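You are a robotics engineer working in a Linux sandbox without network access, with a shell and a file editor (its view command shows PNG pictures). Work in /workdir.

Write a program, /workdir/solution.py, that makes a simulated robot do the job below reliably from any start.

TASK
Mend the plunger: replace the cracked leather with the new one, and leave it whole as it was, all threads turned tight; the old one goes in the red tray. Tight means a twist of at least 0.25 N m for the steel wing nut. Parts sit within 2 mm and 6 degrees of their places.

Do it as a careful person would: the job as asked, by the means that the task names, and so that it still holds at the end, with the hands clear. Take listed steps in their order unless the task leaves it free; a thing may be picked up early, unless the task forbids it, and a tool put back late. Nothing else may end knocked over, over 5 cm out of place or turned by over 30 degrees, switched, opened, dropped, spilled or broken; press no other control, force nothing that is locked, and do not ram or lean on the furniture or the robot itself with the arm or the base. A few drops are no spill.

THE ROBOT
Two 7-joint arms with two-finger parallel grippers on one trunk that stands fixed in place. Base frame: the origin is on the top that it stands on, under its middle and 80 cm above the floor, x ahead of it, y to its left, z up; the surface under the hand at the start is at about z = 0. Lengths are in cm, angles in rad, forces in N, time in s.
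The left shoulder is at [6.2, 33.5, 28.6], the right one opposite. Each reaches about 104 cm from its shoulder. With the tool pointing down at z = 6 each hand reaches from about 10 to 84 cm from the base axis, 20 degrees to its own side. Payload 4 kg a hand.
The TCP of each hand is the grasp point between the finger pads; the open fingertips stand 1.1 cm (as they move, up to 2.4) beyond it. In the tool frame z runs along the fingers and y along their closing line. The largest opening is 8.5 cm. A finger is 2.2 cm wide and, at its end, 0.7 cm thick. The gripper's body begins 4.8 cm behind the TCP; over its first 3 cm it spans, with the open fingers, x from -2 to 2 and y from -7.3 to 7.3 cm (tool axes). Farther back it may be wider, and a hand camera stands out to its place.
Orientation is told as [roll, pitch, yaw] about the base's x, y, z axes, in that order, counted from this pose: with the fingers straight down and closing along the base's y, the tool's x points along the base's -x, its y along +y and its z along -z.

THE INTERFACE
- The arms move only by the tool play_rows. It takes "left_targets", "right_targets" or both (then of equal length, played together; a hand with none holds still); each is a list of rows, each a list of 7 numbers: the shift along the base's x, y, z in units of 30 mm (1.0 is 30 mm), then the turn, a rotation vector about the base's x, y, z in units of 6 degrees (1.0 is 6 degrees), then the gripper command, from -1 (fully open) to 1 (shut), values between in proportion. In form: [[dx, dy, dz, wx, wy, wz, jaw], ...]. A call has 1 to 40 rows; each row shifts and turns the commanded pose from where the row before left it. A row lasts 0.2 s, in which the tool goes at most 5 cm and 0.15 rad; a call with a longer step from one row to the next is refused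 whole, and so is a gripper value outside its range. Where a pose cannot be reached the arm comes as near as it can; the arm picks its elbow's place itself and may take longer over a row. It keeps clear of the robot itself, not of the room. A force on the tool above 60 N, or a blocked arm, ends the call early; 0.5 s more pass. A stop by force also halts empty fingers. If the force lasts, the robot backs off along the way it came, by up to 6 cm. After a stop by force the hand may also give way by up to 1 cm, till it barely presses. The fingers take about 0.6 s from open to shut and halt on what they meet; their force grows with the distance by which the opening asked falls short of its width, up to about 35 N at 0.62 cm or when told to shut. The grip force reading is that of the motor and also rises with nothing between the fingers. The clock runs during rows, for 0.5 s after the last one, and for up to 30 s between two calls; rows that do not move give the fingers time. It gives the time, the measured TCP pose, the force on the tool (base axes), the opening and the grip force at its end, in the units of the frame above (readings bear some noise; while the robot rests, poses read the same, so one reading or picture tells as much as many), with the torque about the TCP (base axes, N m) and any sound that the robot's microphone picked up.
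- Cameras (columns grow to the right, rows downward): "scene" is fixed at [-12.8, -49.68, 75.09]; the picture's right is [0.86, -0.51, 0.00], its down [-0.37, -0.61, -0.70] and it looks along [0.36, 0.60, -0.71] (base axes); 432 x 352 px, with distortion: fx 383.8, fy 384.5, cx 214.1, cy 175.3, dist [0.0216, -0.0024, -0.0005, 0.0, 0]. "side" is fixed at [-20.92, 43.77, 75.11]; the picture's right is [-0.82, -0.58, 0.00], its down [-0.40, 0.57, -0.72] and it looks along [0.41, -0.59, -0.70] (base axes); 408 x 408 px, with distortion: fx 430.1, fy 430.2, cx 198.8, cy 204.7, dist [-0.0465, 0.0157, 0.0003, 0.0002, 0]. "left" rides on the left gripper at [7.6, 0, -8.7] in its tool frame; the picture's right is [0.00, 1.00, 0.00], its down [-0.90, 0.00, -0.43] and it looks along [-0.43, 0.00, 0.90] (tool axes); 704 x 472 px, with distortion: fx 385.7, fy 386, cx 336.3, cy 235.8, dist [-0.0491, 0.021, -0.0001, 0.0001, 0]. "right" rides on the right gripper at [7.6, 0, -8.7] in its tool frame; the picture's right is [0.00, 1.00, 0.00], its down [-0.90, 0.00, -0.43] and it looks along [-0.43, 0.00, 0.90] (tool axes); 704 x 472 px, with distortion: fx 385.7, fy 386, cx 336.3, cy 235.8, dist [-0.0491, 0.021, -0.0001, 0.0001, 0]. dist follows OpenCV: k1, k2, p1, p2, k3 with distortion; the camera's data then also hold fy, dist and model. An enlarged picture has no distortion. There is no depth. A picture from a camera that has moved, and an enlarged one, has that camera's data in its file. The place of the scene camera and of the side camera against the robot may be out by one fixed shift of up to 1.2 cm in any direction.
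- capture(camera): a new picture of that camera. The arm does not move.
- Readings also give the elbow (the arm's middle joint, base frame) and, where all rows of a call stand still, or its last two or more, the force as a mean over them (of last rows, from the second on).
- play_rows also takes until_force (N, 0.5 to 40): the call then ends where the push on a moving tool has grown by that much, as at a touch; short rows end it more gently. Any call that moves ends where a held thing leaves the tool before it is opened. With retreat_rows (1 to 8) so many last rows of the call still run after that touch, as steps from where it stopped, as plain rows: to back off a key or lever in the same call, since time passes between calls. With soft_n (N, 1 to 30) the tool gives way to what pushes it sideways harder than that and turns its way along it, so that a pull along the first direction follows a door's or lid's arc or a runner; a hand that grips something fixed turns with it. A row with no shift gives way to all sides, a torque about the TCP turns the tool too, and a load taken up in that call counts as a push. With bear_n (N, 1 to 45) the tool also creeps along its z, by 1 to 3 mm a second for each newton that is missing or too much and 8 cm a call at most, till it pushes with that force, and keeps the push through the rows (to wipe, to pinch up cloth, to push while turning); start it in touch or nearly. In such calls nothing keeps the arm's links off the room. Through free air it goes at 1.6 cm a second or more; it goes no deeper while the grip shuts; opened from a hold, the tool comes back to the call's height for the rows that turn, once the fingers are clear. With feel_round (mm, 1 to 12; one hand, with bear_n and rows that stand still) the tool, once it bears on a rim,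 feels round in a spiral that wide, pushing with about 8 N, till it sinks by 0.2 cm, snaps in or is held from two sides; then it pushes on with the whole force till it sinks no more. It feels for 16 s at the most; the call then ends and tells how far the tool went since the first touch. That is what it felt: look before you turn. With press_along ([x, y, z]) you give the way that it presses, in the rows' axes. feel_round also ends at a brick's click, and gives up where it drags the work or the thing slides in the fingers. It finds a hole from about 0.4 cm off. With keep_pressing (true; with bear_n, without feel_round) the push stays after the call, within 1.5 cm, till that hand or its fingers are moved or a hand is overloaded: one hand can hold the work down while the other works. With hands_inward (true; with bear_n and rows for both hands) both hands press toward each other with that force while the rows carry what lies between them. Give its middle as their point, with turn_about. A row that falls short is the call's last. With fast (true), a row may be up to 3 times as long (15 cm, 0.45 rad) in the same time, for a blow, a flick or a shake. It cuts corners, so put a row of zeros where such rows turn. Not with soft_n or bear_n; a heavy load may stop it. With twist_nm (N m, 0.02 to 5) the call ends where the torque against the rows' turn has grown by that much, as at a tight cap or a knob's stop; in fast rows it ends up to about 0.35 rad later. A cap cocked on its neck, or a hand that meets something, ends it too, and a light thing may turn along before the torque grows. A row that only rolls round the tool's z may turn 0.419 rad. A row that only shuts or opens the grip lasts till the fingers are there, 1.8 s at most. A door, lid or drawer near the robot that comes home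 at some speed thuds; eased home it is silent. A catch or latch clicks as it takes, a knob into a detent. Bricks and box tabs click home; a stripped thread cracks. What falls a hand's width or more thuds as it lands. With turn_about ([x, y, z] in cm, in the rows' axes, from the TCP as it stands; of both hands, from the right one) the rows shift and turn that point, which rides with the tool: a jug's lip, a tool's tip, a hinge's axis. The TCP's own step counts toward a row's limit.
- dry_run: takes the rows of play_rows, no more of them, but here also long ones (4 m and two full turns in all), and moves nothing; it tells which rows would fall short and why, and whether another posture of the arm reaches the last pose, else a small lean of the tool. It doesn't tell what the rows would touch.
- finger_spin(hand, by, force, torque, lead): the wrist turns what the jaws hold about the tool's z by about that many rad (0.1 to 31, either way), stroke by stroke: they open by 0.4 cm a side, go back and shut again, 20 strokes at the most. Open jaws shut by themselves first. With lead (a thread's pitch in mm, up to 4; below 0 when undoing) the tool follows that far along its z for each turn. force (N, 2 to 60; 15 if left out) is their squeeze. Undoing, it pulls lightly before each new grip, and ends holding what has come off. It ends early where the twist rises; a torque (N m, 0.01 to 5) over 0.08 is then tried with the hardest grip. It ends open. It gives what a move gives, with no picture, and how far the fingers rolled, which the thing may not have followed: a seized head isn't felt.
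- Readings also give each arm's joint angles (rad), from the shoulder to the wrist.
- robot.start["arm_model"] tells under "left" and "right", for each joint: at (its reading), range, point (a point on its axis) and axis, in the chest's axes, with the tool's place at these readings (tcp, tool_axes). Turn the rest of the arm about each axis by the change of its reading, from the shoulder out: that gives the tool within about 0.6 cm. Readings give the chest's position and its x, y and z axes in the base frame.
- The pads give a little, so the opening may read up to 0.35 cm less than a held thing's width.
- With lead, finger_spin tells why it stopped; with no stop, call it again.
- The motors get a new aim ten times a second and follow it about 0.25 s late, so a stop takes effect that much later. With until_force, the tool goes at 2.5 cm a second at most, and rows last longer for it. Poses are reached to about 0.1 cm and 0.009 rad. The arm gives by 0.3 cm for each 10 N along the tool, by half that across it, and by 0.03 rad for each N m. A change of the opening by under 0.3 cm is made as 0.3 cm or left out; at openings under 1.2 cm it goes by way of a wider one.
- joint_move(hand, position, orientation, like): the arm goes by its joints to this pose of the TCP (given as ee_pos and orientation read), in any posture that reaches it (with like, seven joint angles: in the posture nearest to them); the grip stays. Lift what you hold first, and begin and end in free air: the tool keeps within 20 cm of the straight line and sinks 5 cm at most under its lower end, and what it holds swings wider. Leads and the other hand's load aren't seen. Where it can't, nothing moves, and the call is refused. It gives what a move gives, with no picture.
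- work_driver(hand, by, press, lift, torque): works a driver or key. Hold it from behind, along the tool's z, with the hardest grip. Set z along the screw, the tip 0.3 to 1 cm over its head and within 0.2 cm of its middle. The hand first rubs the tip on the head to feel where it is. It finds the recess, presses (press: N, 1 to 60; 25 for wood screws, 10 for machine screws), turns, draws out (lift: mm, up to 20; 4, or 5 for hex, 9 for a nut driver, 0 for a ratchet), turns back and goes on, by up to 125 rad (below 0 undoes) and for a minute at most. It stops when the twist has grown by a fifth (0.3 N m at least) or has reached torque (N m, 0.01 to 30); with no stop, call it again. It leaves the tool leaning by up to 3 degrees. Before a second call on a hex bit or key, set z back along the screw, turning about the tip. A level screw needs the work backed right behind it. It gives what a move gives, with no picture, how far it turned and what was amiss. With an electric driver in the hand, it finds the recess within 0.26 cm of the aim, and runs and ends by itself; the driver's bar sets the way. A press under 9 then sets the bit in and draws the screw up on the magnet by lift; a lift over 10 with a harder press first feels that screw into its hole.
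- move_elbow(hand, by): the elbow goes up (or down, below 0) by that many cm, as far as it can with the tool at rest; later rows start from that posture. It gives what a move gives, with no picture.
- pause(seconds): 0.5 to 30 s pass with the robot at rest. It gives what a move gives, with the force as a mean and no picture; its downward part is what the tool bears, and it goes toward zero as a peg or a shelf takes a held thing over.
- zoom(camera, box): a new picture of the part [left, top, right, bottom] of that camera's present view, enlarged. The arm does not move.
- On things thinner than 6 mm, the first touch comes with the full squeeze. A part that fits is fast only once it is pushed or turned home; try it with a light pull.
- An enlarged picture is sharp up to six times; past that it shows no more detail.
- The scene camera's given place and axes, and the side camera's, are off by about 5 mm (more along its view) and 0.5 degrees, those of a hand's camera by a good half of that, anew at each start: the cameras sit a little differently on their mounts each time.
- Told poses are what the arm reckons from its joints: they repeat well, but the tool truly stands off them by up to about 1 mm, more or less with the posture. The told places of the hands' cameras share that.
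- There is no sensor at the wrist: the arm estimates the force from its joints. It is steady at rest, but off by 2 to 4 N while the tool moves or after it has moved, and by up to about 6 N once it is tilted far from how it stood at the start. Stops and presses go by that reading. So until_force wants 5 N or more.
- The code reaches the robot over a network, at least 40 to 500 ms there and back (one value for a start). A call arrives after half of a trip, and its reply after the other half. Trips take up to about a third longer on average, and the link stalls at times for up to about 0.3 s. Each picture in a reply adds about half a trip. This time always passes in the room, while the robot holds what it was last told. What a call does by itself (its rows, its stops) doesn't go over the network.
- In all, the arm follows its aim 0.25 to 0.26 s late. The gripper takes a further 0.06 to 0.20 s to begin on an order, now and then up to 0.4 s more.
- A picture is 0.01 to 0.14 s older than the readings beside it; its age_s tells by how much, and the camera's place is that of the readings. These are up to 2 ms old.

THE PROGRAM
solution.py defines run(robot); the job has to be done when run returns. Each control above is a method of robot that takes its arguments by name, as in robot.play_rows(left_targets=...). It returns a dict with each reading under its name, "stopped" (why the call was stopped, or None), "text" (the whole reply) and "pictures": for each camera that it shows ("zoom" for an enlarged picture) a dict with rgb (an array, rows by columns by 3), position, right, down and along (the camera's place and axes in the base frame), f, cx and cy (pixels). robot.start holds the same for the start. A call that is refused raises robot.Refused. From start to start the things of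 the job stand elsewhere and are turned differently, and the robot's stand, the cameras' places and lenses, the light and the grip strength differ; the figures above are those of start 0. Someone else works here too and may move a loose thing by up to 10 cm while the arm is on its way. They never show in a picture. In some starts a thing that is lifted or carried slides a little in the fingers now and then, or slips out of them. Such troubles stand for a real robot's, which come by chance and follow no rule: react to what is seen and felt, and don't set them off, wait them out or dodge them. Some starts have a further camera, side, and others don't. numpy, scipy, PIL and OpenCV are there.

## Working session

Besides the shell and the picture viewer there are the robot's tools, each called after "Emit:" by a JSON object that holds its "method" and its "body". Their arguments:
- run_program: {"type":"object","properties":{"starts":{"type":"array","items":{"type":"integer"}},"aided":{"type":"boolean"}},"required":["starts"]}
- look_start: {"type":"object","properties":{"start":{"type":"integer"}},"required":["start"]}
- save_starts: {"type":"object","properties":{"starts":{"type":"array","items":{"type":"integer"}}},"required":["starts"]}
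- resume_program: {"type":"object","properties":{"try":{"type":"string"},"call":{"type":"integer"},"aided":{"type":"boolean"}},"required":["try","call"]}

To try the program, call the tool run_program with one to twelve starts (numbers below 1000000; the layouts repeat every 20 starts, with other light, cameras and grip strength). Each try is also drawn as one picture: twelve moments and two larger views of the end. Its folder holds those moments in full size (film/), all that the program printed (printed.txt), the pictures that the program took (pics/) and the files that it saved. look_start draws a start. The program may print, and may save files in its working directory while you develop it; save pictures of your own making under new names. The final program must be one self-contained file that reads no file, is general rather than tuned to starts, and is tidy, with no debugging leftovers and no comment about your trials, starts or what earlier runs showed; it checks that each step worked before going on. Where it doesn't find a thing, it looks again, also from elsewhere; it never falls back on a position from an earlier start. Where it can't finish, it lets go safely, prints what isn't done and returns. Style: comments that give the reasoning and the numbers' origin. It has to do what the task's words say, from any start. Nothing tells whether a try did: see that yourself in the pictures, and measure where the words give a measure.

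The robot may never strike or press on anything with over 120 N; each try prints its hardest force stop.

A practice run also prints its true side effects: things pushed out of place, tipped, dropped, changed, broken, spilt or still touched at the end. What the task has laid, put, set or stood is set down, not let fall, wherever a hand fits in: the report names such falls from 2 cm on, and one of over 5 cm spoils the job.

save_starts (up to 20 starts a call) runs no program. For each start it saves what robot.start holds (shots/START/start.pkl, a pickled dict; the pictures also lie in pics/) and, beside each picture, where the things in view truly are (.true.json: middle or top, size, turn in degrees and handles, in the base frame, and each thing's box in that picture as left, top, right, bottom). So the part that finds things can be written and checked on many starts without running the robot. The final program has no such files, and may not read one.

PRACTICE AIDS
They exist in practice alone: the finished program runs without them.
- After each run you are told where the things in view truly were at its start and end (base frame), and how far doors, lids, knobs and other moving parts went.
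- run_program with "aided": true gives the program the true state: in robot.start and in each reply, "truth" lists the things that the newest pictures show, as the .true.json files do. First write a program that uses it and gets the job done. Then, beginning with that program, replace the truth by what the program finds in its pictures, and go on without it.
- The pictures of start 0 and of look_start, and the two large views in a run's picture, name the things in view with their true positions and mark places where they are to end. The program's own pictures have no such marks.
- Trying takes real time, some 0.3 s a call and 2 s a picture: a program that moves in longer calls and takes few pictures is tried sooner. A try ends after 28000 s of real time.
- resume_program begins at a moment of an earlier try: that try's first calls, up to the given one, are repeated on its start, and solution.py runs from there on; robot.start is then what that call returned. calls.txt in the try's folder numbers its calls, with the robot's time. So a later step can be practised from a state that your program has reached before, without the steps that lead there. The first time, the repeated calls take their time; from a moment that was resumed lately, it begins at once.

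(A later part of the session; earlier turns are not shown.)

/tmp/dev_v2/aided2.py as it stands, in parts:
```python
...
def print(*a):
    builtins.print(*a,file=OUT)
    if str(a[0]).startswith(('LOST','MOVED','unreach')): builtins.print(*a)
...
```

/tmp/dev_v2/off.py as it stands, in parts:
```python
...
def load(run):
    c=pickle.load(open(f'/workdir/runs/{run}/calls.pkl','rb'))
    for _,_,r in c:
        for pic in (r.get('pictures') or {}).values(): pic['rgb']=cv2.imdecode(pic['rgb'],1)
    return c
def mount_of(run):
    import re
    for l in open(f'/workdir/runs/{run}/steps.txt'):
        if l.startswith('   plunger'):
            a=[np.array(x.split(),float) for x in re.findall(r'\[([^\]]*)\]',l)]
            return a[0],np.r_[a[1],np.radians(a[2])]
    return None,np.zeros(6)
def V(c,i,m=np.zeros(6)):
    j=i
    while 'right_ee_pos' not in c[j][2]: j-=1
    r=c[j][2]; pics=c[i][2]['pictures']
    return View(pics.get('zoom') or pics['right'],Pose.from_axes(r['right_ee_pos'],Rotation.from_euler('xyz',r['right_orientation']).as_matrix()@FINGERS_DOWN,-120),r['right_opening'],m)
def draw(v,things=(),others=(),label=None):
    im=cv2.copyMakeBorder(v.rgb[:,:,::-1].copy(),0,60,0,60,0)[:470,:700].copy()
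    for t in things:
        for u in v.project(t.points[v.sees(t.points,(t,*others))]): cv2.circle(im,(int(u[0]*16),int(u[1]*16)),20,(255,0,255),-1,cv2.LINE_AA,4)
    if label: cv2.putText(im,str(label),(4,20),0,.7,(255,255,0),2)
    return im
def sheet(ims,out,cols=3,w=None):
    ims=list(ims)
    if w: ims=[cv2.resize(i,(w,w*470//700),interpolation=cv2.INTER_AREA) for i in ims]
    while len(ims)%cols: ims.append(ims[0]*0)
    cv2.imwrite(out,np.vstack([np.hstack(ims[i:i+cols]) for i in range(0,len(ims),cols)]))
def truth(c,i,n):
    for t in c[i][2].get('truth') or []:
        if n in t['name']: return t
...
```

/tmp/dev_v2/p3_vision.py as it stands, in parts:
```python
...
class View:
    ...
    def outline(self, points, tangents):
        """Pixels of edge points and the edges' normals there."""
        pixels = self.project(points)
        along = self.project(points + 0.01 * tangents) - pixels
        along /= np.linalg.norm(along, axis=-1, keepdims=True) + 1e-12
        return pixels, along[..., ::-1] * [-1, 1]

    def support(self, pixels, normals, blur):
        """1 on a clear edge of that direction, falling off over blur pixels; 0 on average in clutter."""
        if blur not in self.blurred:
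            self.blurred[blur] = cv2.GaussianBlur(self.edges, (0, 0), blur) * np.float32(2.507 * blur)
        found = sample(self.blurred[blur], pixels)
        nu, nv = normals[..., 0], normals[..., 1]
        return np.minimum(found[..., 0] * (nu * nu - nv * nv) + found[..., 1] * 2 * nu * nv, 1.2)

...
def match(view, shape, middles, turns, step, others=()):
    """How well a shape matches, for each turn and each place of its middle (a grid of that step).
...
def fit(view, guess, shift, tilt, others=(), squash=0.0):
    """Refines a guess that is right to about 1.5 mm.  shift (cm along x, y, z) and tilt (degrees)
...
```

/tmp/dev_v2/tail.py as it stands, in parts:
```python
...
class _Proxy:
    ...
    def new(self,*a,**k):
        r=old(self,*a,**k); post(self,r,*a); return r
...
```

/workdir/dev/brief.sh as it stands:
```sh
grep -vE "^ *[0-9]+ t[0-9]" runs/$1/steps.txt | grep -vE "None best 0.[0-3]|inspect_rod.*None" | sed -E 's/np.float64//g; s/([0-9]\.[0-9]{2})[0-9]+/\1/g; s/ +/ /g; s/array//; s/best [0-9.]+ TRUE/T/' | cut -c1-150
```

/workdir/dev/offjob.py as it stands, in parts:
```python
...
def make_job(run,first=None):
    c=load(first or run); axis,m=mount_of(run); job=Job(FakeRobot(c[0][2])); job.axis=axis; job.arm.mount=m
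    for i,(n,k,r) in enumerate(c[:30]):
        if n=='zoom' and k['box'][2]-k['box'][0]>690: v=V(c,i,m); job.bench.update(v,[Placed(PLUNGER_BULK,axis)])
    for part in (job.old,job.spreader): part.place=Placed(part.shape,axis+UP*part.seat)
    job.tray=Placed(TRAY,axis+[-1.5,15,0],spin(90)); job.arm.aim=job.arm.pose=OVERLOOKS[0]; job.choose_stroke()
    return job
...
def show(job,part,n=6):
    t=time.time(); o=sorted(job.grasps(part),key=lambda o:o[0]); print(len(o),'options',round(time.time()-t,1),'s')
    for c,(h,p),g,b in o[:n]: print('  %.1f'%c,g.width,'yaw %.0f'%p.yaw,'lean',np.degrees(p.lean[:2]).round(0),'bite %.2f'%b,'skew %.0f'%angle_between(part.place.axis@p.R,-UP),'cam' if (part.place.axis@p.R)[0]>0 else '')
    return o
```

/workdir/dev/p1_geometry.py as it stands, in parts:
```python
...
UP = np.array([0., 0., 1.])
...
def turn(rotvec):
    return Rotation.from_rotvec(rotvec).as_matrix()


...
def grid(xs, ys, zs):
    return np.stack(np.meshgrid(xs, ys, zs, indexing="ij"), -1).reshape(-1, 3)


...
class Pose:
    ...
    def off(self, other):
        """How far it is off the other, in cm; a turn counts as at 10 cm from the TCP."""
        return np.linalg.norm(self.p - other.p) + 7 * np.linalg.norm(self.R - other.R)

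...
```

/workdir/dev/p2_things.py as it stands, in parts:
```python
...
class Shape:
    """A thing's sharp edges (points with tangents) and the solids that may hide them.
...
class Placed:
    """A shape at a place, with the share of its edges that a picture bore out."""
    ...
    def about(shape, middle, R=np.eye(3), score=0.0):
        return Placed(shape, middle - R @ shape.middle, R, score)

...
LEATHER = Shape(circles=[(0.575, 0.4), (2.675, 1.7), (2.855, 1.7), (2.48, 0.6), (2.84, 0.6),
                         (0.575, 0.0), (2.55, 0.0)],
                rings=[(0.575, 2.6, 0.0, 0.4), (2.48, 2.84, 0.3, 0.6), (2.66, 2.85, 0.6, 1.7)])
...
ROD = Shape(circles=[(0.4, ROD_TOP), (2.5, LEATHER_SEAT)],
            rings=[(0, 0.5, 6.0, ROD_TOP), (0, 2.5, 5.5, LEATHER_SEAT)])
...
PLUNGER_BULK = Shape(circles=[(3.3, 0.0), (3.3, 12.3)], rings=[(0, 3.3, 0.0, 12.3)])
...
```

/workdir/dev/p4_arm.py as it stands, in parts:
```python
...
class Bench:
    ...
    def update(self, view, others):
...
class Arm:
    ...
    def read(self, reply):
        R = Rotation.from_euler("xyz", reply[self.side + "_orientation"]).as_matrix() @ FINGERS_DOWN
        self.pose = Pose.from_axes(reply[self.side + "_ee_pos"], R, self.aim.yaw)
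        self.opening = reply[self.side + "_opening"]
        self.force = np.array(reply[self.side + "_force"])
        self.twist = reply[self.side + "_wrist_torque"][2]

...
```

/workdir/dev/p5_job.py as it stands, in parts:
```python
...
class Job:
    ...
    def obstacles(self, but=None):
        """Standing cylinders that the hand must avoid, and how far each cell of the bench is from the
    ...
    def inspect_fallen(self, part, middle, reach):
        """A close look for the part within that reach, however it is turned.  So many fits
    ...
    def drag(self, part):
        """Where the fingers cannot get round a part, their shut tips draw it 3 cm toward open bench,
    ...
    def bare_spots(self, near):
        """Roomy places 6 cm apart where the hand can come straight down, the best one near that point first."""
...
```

```bash
cd /workdir; sh dev/brief.sh 031_start57 > /tmp/b; n=$(grep -n "done cracked" /tmp/b | tail -1 | cut -d: -f1); tail -n +$n /tmp/b | cut -c1-170 | head -40; echo ======; sh dev/brief.sh 031_start53 > /tmp/b; n=$(grep -n "done spreader" /tmp/b | tail -1 | cut -d: -f1); tail -n +$n /tmp/b | cut -c1-170 | awk '!s[$0]++' | head -30
```

```text
## === done cracked leather 34
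 chose of 4 yaw -195 lean [ -3. -10.] [5.7, (0.69)]
105 inspect new leather mid[ 5.37 -10.01 0.86] tilt 0.1 yaw 0 score 0.77 T [5.4, -10.0, 0.9] yaw -41.0 tilt 0
## Trouble: the new leather was moved while the hand came down
111 inspect new leather mid[-3.71 -8.45 0.85] tilt 0.1 yaw -0 score 0.81 T [-3.7, -8.5, 0.9] yaw -40.0 tilt 0
 chose of 79 yaw -150 lean [ 3. -4.] [5.7, (0.69)]
114 inspect new leather mid[-3.71 -8.48 0.85] tilt 0.1 yaw 0 score 0.78 T [-3.7, -8.5, 0.9] yaw -40.0 tilt 0
117 inspect new leather mid[-3.72 -8.49 0.86] tilt 0.1 yaw 0 score 0.78 T [-3.7, -8.5, 0.9] yaw -40.0 tilt 0
120 in hand new leather mid[-3.71 -8.51 4.8 ] tilt 0.1 yaw 0 score 0.83 tool [-0.05 -0.02 1.66] skew 4.8 TRUE [-3.7, -8.5, 4.8] yaw -40.0 tilt 0
 chose of 9 yaw -210 lean [-2. -4.] [np.int64(-210)]
=== drop new leather [10.19 -9.7 14.02]
## Trouble: the new leather slipped out of the fingers
131 fallen? new leather [ 7. -9. 1.85] None best 0.50 
141 fallen? new leather [ 6.75 -8.75 1.85] None best 0.47 
151 fallen? new leather [ 7. -8.75 1.85] None best 0.45 
162 fallen? new leather [ 6.75 -8.75 0.85] None best 0.42 
170 fallen? new leather [ 7. -8.75 1.85] None best 0.47 
177 fallen? new leather [ 6.75 -9. 0.85] None best 0.44 
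187 fallen? new leather [ 6.75 -8.75 0.85] None best 0.48 
## Traceback (most recent call last):
 File "solution.py", line 1571, in run
 try: _run(p)
 ~~~~^^^
 File "solution.py", line 1596, in _run
 def _run(robot): _stress(robot,[1,2,1,2,1,1])
 ~~~~~~~^^^^^^^^^^^^^^^^^^^^^
 File "solution.py", line 1594, in _stress
 _LEFT.clear(); _LEFT[part.name]=n; t=len(_CALLS); job.bring(part,put,done); print('=== done',part.name,len(_CALLS)-t)
 ~~~~~~~~~^^^^^^^^^^^^^^^
 File "solution.py", line 1429, in bring
 self.find(part)
 ~~~~~~~~~^^^^^^
 File "solution.py", line 978, in find
 raise GiveUp(f"the {part.name} is nowhere to be seen")
<run_path>.GiveUp: the new leather is nowhere to be seen

======
## === done spreader 69
 chose of 198 yaw -90 lean [0. 0.] [([ 3.9 , -1.04, 0. ]), (3.36)]
243 fallen? wing nut [21.5 -0.25 0.84] mid[21.6 -0.29 0.89] tilt 127.2 yaw 122 score 0.63 T [21.6, -0.3, 0.9] yaw -58.0 tilt 126
 chose of 325 yaw -180 lean [0. 0.] [([ 0.4 , -4.42, 0. ]), (3.76)]
252 fallen? wing nut [22. -3.5 1. ] mid[21.93 -3.6 1. ] tilt 89.8 yaw 148 score 0.75 T [21.9, -3.6, 0.9] yaw -33.0 tilt 90
 chose of 28 yaw -122 lean [0. 0.] [4.6, (0.21)]
255 inspect wing nut mid[21.93 -3.61 0.99] tilt 90.2 yaw 147 score 0.79 T [21.9, -3.6, 0.9] yaw -33.0 tilt 90
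258 inspect wing nut mid[21.94 -3.56 1. ] tilt 90.0 yaw 148 score 0.78 T [21.9, -3.6, 0.9] yaw -33.0 tilt 90
## Trouble: the jaws did not close on the wing nut as they should
265 fallen? wing nut [18.75 -7.25 1. ] mid[18.75 -7.21 0.98] tilt 90.9 yaw 121 score 0.59 T [18.7, -7.2, 0.9] yaw -61.0 tilt 90
268 fallen? wing nut [17.25 -5. 1. ] None T [18.7, -7.2, 0.9] yaw -61.0 tilt 90
269 fallen? wing nut [14. -1.75 1.17] None T [18.7, -7.2, 0.9] yaw -61.0 tilt 90
271 fallen? wing nut [14. -7.01 9. ] None T [18.7, -7.2, 0.9] yaw -61.0 tilt 90
276 fallen? wing nut [18.75 -7.25 1. ] mid[18.74 -7.22 1.1 ] tilt 85.1 yaw 120 score 0.53 T [18.7, -7.2, 0.9] yaw -61.0 tilt 90
282 fallen? wing nut [14. -7.01 9. ] None T [18.7, -7.2, 0.9] yaw -61.0 tilt 90
287 fallen? wing nut [18.75 -7.25 1. ] mid[18.69 -7.18 1.03] tilt 88.7 yaw 120 score 0.62 T [18.7, -7.2, 0.9] yaw -61.0 tilt 90
## Trouble: the hand finds no clear way there
## Traceback (most recent call last):
 File "solution.py", line 1571, in run
 try: _run(p)
 ~~~~^^^
 File "solution.py", line 1596, in _run
 def _run(robot): _stress(robot,[1,2,1,2,1,1])
 ~~~~~~~^^^^^^^^^^^^^^^^^^^^^
 File "solution.py", line 1594, in _stress
 _LEFT.clear(); _LEFT[part.name]=n; t=len(_CALLS); job.bring(part,put,done); print('=== done',part.name,len(_CALLS)-t)
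 ~~~~~~~~~^^^^^^^^^^^^^^^
 File "solution.py", line 1439, in bring
 raise GiveUp(f"the {part.name} could not be brought to its place")
<run_path>.GiveUp: the wing nut could not be brought to its place
```

```bash
cd /workdir; cat dev/off.py dev/offjob.py | cut -c1-260
```

```text
"""offline helpers on calls.pkl"""
import sys,pickle,time
exec(''.join(open(f'/workdir/dev/{n}.py').read() for n in('p1_geometry','p2_things','p3_vision','p4_arm','p5_job')))
np.set_printoptions(precision=2,suppress=True,linewidth=170)
def load(run):
    c=pickle.load(open(f'/workdir/runs/{run}/calls.pkl','rb'))
    for _,_,r in c:
        for pic in (r.get('pictures') or {}).values(): pic['rgb']=cv2.imdecode(pic['rgb'],1)
    return c
def mount_of(run):
    import re
    for l in open(f'/workdir/runs/{run}/steps.txt'):
        if l.startswith('   plunger'):
            a=[np.array(x.split(),float) for x in re.findall(r'\[([^\]]*)\]',l)]
            return a[0],np.r_[a[1],np.radians(a[2])]
    return None,np.zeros(6)
def V(c,i,m=np.zeros(6)):
    j=i
    while 'right_ee_pos' not in c[j][2]: j-=1
    r=c[j][2]; pics=c[i][2]['pictures']
    return View(pics.get('zoom') or pics['right'],Pose.from_axes(r['right_ee_pos'],Rotation.from_euler('xyz',r['right_orientation']).as_matrix()@FINGERS_DOWN,-120),r['right_opening'],m)
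def draw(v,things=(),others=(),label=None):
    im=cv2.copyMakeBorder(v.rgb[:,:,::-1].copy(),0,60,0,60,0)[:470,:700].copy()
    for t in things:
        for u in v.project(t.points[v.sees(t.points,(t,*others))]): cv2.circle(im,(int(u[0]*16),int(u[1]*16)),20,(255,0,255),-1,cv2.LINE_AA,4)
    if label: cv2.putText(im,str(label),(4,20),0,.7,(255,255,0),2)
    return im
def sheet(ims,out,cols=3,w=None):
    ims=list(ims)
    if w: ims=[cv2.resize(i,(w,w*470//700),interpolation=cv2.INTER_AREA) for i in ims]
    while len(ims)%cols: ims.append(ims[0]*0)
    cv2.imwrite(out,np.vstack([np.hstack(ims[i:i+cols]) for i in range(0,len(ims),cols)]))
def truth(c,i,n):
    for t in c[i][2].get('truth') or []:
        if n in t['name']: return t
if __name__=='__main__':
    c=load(sys.argv[1]); sheet([draw(V(c,int(i)),label=i) for i in sys.argv[4:]],'/workdir/pics/m1.png',int(sys.argv[2]),int(sys.argv[3]))
exec(open('/workdir/dev/off.py').read().split("if __name__")[0])
class FakeRobot:
    class Refused(Exception): pass
    def __init__(s,start): s.start=start
    def dry_run(s,**k): return {'text':'every row is in reach'}
def make_job(run,first=None):
    c=load(first or run); axis,m=mount_of(run); job=Job(FakeRobot(c[0][2])); job.axis=axis; job.arm.mount=m
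    for i,(n,k,r) in enumerate(c[:30]):
        if n=='zoom' and k['box'][2]-k['box'][0]>690: v=V(c,i,m); job.bench.update(v,[Placed(PLUNGER_BULK,axis)])
    for part in (job.old,job.spreader): part.place=Placed(part.shape,axis+UP*part.seat)
    job.tray=Placed(TRAY,axis+[-1.5,15,0],spin(90)); job.arm.aim=job.arm.pose=OVERLOOKS[0]; job.choose_stroke()
    return job
def lying(shape,xy,yaw,tilt,roll,z=0):
    R=spin(yaw)@turn(np.radians([tilt,0,0]))@spin(roll); p=Placed.about(shape,np.array([*xy,0.]),R); return Placed(shape,p.p+UP*(z-p.bottom),R)
def show(job,part,n=6):
    t=time.time(); o=sorted(job.grasps(part),key=lambda o:o[0]); print(len(o),'options',round(time.time()-t,1),'s')
    for c,(h,p),g,b in o[:n]: print('  %.1f'%c,g.width,'yaw %.0f'%p.yaw,'lean',np.degrees(p.lean[:2]).round(0),'bite %.2f'%b,'skew %.0f'%angle_between(part.place.axis@p.R,-UP),'cam' if (part.place.axis@p.R)[0]>0 else '')
    return o
```

```bash
cd /workdir; python - <<'E'
exec(open('dev/off.py').read().split("if __name__")[0])
a=load('031_start42'); b=load('031_start57'); c=load('031_start53')
ims=[draw(V(a,i),label=f'42:{i}') for i in (348,352,402)]+[draw(V(b,i),label=f'57:{i}') for i in (131,151,187)]+[draw(V(c,i),label=f'53:{i}') for i in (265,287)]+[draw(V(a,480),label='42:480')]
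sheet(ims,'pics/m1.png',3,470)
E
sed -n '/^34[5-9] t\|^35[0-2] t/p' runs/031_start42/steps.txt | cut -c1-200
```

```text
345 t676.0 hover_over<park n20 p[16.01, 32.4, 13.57] o[  0.  60. -75.] F[-0.8, -0.8, 0.7] Tz0.17 w4.45 g29.4   
347 t677.7 set_down<park n3 p[15.98, 32.41, 7.09] o[  1.  60. -75.] F[0.1, -0.1, 0.8] Tz0.1 w4.45 g29.8   
349 t679.3 set_down<park n1 p[16.0, 32.33, 7.2] o[  0.  60. -75.] F[-0.4, 1.2, -2.0] Tz0.13 w4.45 g29.8   
350 t682.5 set_down<park n12 p[16.01, 32.4, 2.34] o[  0.  60. -75.] F[0.2, 0.6, 1.0] Tz0.34 w0.84 g2.7 {'until_force': 6} stopped in row 12 (right hand): the held thing left the tool; the comm 
351 t685.2 recover n10 p[16.01, 32.43, 17.07] o[  1.  60. -75.] F[-0.8, 0.6, -1.5] Tz0.18 w0.36 g28.6   
```

View /workdir/pics/m1.png

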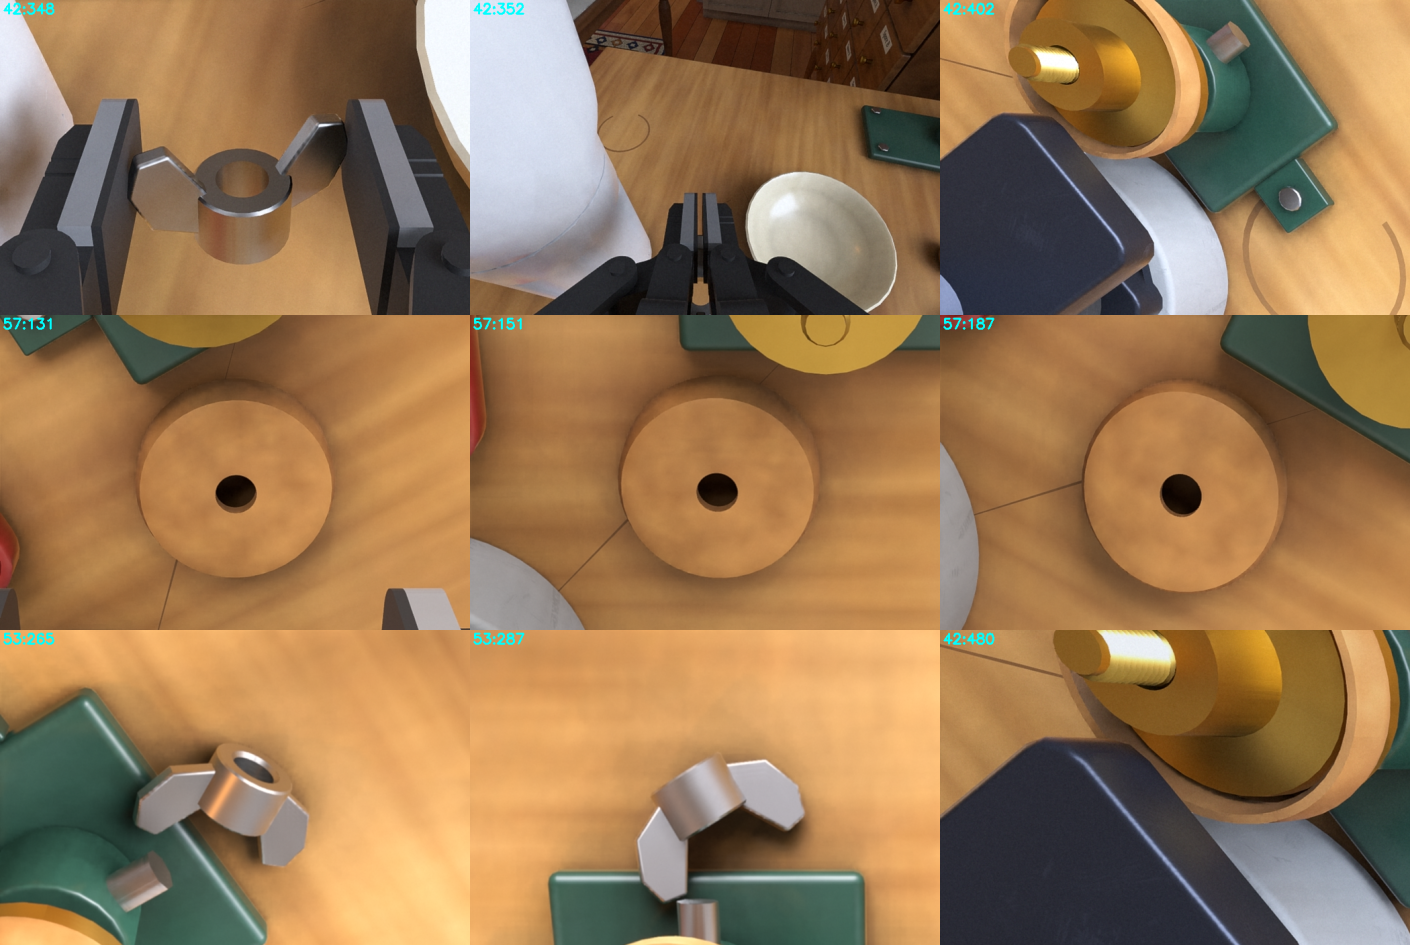

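```bash
cd /workdir; cat > /tmp/a.py <<'E'
exec(open('dev/off.py').read().split("if __name__")[0])
b=load('031_start57'); ax,m=mount_of('031_start57')
ids=(131,141,151,162,170,177,187); vs=[V(b,i,m) for i in ids]
print(truth(b,131,'new leather'), [t['name'] for t in b[131][2].get('truth') or []])
def sc(shape,p,vs):
    P=Placed(shape,p); out=[]
    for v in vs:
        px,n=v.outline(P.points,P.tangents); out.append(v.support(px,n,1.5).clip(0).mean())
    return np.mean(out)
hole=Shape(circles=[(0.575,0)])
best=max(((sc(hole,p,vs),tuple(p)) for p in grid(np.arange(6.5,7.3,.04),np.arange(-9.1,-8.4,.04),np.arange(1.3,2.1,.1))))
print(best); p=np.array(best[1])
for z in np.arange(0.2,-1.81,-.1):
    r=np.arange(2.3,3.01,.025); s=[sc(Shape(circles=[(x,z)]),p,vs) for x in r]
    print('%.1f'%z,' '.join('%2d'%(x*100) for x in s))
print('    ',' '.join('%2d'%(x*100%100) for x in r))
E
python /tmp/a.py
```

```text
None []
(np.float64(0.734767328072267), (np.float64(6.78), np.float64(-8.940000000000003), np.float64(1.7000000000000004)))
0.2  5  5  5  7  9 12 14 15 16 18 19 19 22 23 24 26 28 28 28 27 26 25 25 24 22 20 20 18 15
0.1  5  5  5  5  5  6  8 11 15 17 19 21 24 27 29 31 33 33 32 30 28 27 24 21 20 19 19 17 16
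0.0  4  5  5  5  5  5  5  5  7 10 14 20 25 32 40 44 44 40 35 31 26 21 19 19 20 21 19 18 17
-0.1  3  4  4  5  5  5  6  6  5  5  5  9 18 33 51 65 62 47 32 23 18 18 19 21 22 22 20 18 18
-0.2  2  3  4  4  5  5  6  6  6  5  5  6 13 30 52 65 63 48 33 24 20 20 20 21 22 22 21 19 19
-0.3  2  3  3  3  4  5  5  5  6  7 10 16 24 33 39 41 41 42 40 37 31 26 23 22 22 22 21 20 20
-0.4  2  3  3  3  3  4  5  7 10 14 18 21 26 28 28 26 26 31 35 39 38 36 32 28 25 23 22 22 22
-0.5  3  3  3  3  4  6 10 12 14 16 19 22 23 23 22 21 22 25 28 32 35 37 37 34 30 27 26 25 23
-0.6  3  3  5  7  9 10 11 11 14 17 20 19 19 20 19 19 20 22 24 28 31 34 37 37 35 32 29 27 24
-0.7  6  7  8  9  9  8 10 13 16 17 16 16 18 18 18 18 18 19 21 24 29 34 37 37 35 33 31 28 24
-0.8  8  8  8  8  8 10 13 15 15 14 14 15 17 17 16 17 18 18 20 22 27 34 37 37 33 29 29 28 27
-0.9  7  7  7  8 10 12 14 13 13 12 14 15 16 16 16 17 17 19 20 22 28 33 36 36 33 29 27 25 25
-1.0  6  7  8 10 12 12 12 11 11 12 14 16 16 15 16 17 17 19 21 24 28 31 33 33 32 30 26 24 24
-1.1  7  8 10 11 12 11 10 10 11 13 14 15 15 15 16 17 18 19 22 25 27 29 30 30 30 29 27 26 24
-1.2  8  9 10 10 10 10 10 10 12 14 15 15 14 15 16 17 18 20 22 25 26 27 28 28 28 28 28 27 24
-1.3  9 10 10  9  9  9 10 11 13 14 15 14 15 16 17 18 19 20 22 24 25 25 26 27 26 26 27 26 25
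-1.4 10  9  9  9  9  9 10 12 14 14 14 14 15 16 17 18 19 20 22 23 24 24 25 26 26 26 26 26 27
-1.5  9  9  9  9  9 10 11 12 14 14 14 15 16 16 17 18 19 20 20 22 23 24 25 26 27 27 27 26 24
-1.6  8  8  9  9  9 10 11 13 14 14 14 15 16 16 17 18 18 19 20 22 23 24 27 29 30 28 24 21 19
-1.7  9  9 10 10 10 10 12 14 14 14 14 15 16 17 17 17 18 19 20 22 24 27 30 30 27 22 19 18 18
-1.8  9 10 10 10 10 12 14 15 15 14 14 16 17 16 16 16 18 20 22 25 28 30 28 24 21 19 18 18 18
     29 32 34 37 39 42 44 47 49 52 54 57 59 62 64 67 69 72 74 77 79 82 84 87 89 92 94 97 99
```

```bash
cd /workdir; cat > /tmp/b.py <<'E'
exec(open('dev/offjob.py').read())
run='031_start53'; job=make_job(run); c=load(run); ax,m=mount_of(run)
for i,(n,k,r) in enumerate(c[30:290],30):
    if n=='zoom' and k['box'][2]-k['box'][0]>690 and r is not None:
        v=V(c,i,m)
        if v.opening<.2: job.bench.update(v,[Placed(PLUNGER_BULK,ax)])
job.old.place=Placed(LEATHER,job.tray.p+UP*.4); job.new.place=Placed(LEATHER,ax+UP*6.2)
v=V(c,287,m); job.arm.look=lambda *a:v
job.nut.place=job.inspect_fallen(job.nut,np.array([18.75,-7.25,1]),1.4); job.nut.fell=True
print(job.nut.place.middle,job.nut.place.R)
show(job,job.nut)
pil,tp,tc=job.obstacles(but=job.nut)
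im=np.zeros((*tp.shape,3),np.uint8); im[job.bench.bare]=90; im[tp==0]=(0,200,0); im[tc==0]=(0,0,255)
for p in job.nut.place.points: im[int((p[0]+8)*4+.5),int((p[1]+42)*4+.5)]=255
cv2.imwrite('pics/m1.png',cv2.resize(im[30:170,70:230][::-1,::-1],None,fx=5,fy=5,interpolation=0))
job.choose=lambda o,op:(print(len(o)),[print(x[0],x[1][1].p,x[1][1].yaw,np.degrees(x[1][1].lean),x[2],x[3]) for x in sorted(o,key=lambda x:x[0])[:5]],1/0)
print(job.bare_spots(job.nut.place.middle))
try: job.drag(job.nut)
except ZeroDivisionError: pass
E
python /tmp/b.py; grep -A6 "^287" runs/031_start53/steps.txt | cut -c1-200
```

```text
[18.69 -7.19  1.02] [[-0.49 -0.12 -0.87]
 [ 0.85  0.17 -0.5 ]
 [ 0.21 -0.98  0.02]]
0 options 0.1 s
[array([25.5, -4.5,  0. ]), array([21. , -0.5,  0. ]), array([22. , 13.5,  0. ]), array([19.  , 18.75,  0.  ]), array([25.75, 18.25,  0.  ]), array([13. , 19.5,  0. ]), array([ 6.75, 19.5 ,  0.  ]), array([22.75, 23.5 ,  0.  ]), array([16.75, 24.5 ,  0.  ]), array([10.5, 25. ,  0. ])]
2
2.4292890895491404 [18.69 -7.19  3.43] 0.0 [0. 0. 0.] [0.44 2.97 0.  ] 0
2.4889805822656133 [18.69 -7.19  3.43] 0.0 [0. 0. 0.] [ 1.1  -2.79  0.  ] 0
287    fallen? wing nut [18.75 -7.25  1.  ] mid[18.69 -7.18  1.03] tilt 88.7 yaw 120 score 0.62 best 0.65 TRUE [18.7, -7.2, 0.9] yaw -61.0 tilt 90
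## Trouble: the hand finds no clear way there
288 t631.8 recover n1 p[14.03, -11.96, 31.98] o[  0.   0. 180.] F[0.7, 2.4, 0.0] Tz-0.11 w0.0 g29.0   
## Trouble: the hand finds no clear way there
289 t634.0 recover n1 p[14.03, -11.96, 31.98] o[  0.   0. 180.] F[0.7, 2.4, -0.1] Tz-0.11 w0.0 g29.4   
## Trouble: the hand finds no clear way there
290 t636.1 recover n1 p[14.03, -11.96, 31.98] o[  0.   0. 180.] F[0.7, 2.3, -0.1] Tz-0.11 w0.0 g28.3   
```

View /workdir/pics/m1.png

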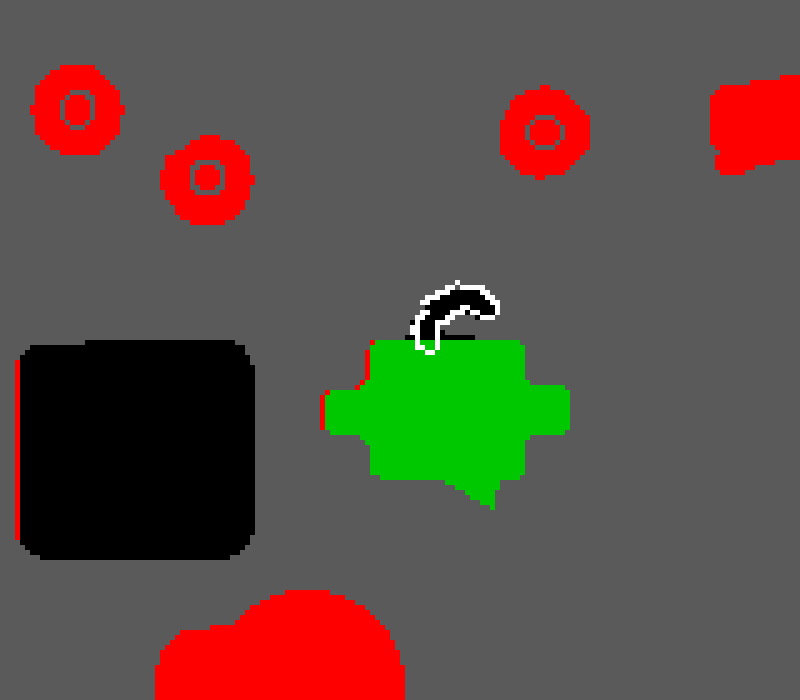

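```bash
cd /workdir; cat > /tmp/a.py <<'E'
exec(open('dev/off.py').read().split("if __name__")[0])
from scipy.optimize import minimize
b=load('031_start57'); ax,m=mount_of('031_start57')
ids=(131,141,151,162,170,177,187); vs=[V(b,i,m) for i in ids]
def sc(r,p,blur=1.5):
    P=Placed(Shape(circles=[(r,0)]),p); out=[]
    for v in vs:
        px,n=v.outline(P.points,P.tangents); out.append(v.support(px,n,blur).clip(0).mean())
    return np.mean(out)
for x0 in ([.575,6.78,-8.94,1.7],[.575,6.78,-8.94,1.3],[2.68,6.78,-8.94,1.55],[2.85,6.78,-8.94,0.]):
    r=minimize(lambda x:-sc(x[0],x[1:],2),x0,method='Nelder-Mead',options=dict(initial_simplex=np.vstack([x0,x0+.04*np.eye(4)]),xatol=.003,fatol=1e-3)); print(r.x.round(3),-r.fun)
R=turn([np.pi,0,0])
for name,circ in (('old',[(2.84,.6),(2.55,0)]),('a',[(2.84,.6),(2.68,0)]),('b',[(2.84,.6),(2.68,.12)]),('c',[(2.68,0)]),('d',[(2.68,.12)])):
    S=Shape(circles=[(0.575, 0.4), (2.675, 1.7), (2.855, 1.7), (2.48, 0.6), (0.575, 0.0)]+circ,rings=[(0.575, 2.68, 0.1, 0.4), (2.48, 2.84, 0.55, 0.6),(2.48,2.7,.3,.6), (2.66, 2.85, 0.6, 1.7)])
    out=[]
    for v in vs:
        f=Placed(S,[6.78,-8.94,1.65],R)
        for _ in range(2): f=fit(v,f,(.3,.3,.5),10)
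        out.append(f)
    print(name,[round(f.score,2) for f in out],np.mean([f.p for f in out],0),np.mean([f.tilt for f in out]))
E
python /tmp/a.py
```

```text
[ 0.56  6.78 -8.93  1.71] 0.886247567401089
[ 0.56  6.78 -8.93  1.7 ] 0.8865769569675709
[ 2.68  6.78 -8.92  1.55] 0.8413787703595218
[ 2.86  6.77 -8.92 -0.01] 0.3984558391349576
old [np.float64(0.39), np.float64(0.4), np.float64(0.42), np.float64(0.44), np.float64(0.4), np.float64(0.45), np.float64(0.44)] [ 6.85 -8.96  1.8 ] 177.88672005038322
a [np.float64(0.5), np.float64(0.59), np.float64(0.55), np.float64(0.47), np.float64(0.51), np.float64(0.49), np.float64(0.65)] [ 6.78 -8.94  1.63] 178.06116806512566
b [np.float64(0.65), np.float64(0.66), np.float64(0.67), np.float64(0.61), np.float64(0.65), np.float64(0.63), np.float64(0.67)] [ 6.78 -8.94  1.66] 179.76982204075927
c [np.float64(0.56), np.float64(0.66), np.float64(0.59), np.float64(0.52), np.float64(0.55), np.float64(0.56), np.float64(0.71)] [ 6.78 -8.94  1.61] 178.19343208539166
d [np.float64(0.76), np.float64(0.77), np.float64(0.79), np.float64(0.71), np.float64(0.75), np.float64(0.74), np.float64(0.76)] [ 6.78 -8.94  1.67] 179.728560418682
```

```bash
cd /workdir; cat > /tmp/a.py <<'E'
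exec(open('dev/off.py').read().split("if __name__")[0])
import re
rings=[(0.575, 2.68, 0.15, 0.4), (2.48,2.7,.3,.6), (2.66, 2.85, 0.6, 1.7)]
base=[(0.575, 0.4), (2.675, 1.7), (2.855, 1.7), (2.48, 0.6), (0.575, 0.0)]
M={'old':LEATHER,'b':Shape(circles=base+[(2.84,.6),(2.68,.15)],rings=rings),'d':Shape(circles=base+[(2.68,.15)],rings=rings)}
res={}
for run in ('030_start62','030_start24','030_start27','025_start28','025_start33'):
    c=load(run); ax,m=mount_of(run)
    for l in open(f'runs/{run}/steps.txt'):
        g=re.match(r'(\d+) +(inspect|inspect_rod|in hand) (\w+) leather mid\[([^\]]*)\] tilt ([\d.]+)',l)
        if g and float(g[5])<3:
            v=V(c,int(g[1]),m); mid=np.array(g[4].split(),float)
            row=[]
            for S in M.values():
                f=fit(v,Placed.about(S,mid),(.15,.15,.15),2.5,[Placed(ROD,ax)],squash=.06*(g[2]=='in hand')); row+=[f.score,f.middle[2]-mid[2]]
            res.setdefault((g[2],g[3]),[]).append(row)
for k,r in res.items(): r=np.array(r); print(k,len(r),r.mean(0),r.min(0)[::2])
E
python /tmp/a.py
```

```text
('inspect', 'new') 15 [ 0.71 -0.01  0.71 -0.01  0.74 -0.01] [0.61 0.61 0.64]
('inspect', 'cracked') 20 [ 0.66 -0.    0.66  0.    0.66  0.01] [0.53 0.54 0.57]
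('in hand', 'cracked') 10 [0.66 0.01 0.67 0.01 0.67 0.01] [0.54 0.55 0.54]
('in hand', 'new') 28 [0.68 0.   0.69 0.01 0.73 0.01] [0.56 0.53 0.61]
('inspect_rod', 'new') 5 [ 0.69 -0.01  0.69 -0.    0.71 -0.  ] [0.66 0.66 0.67]
```

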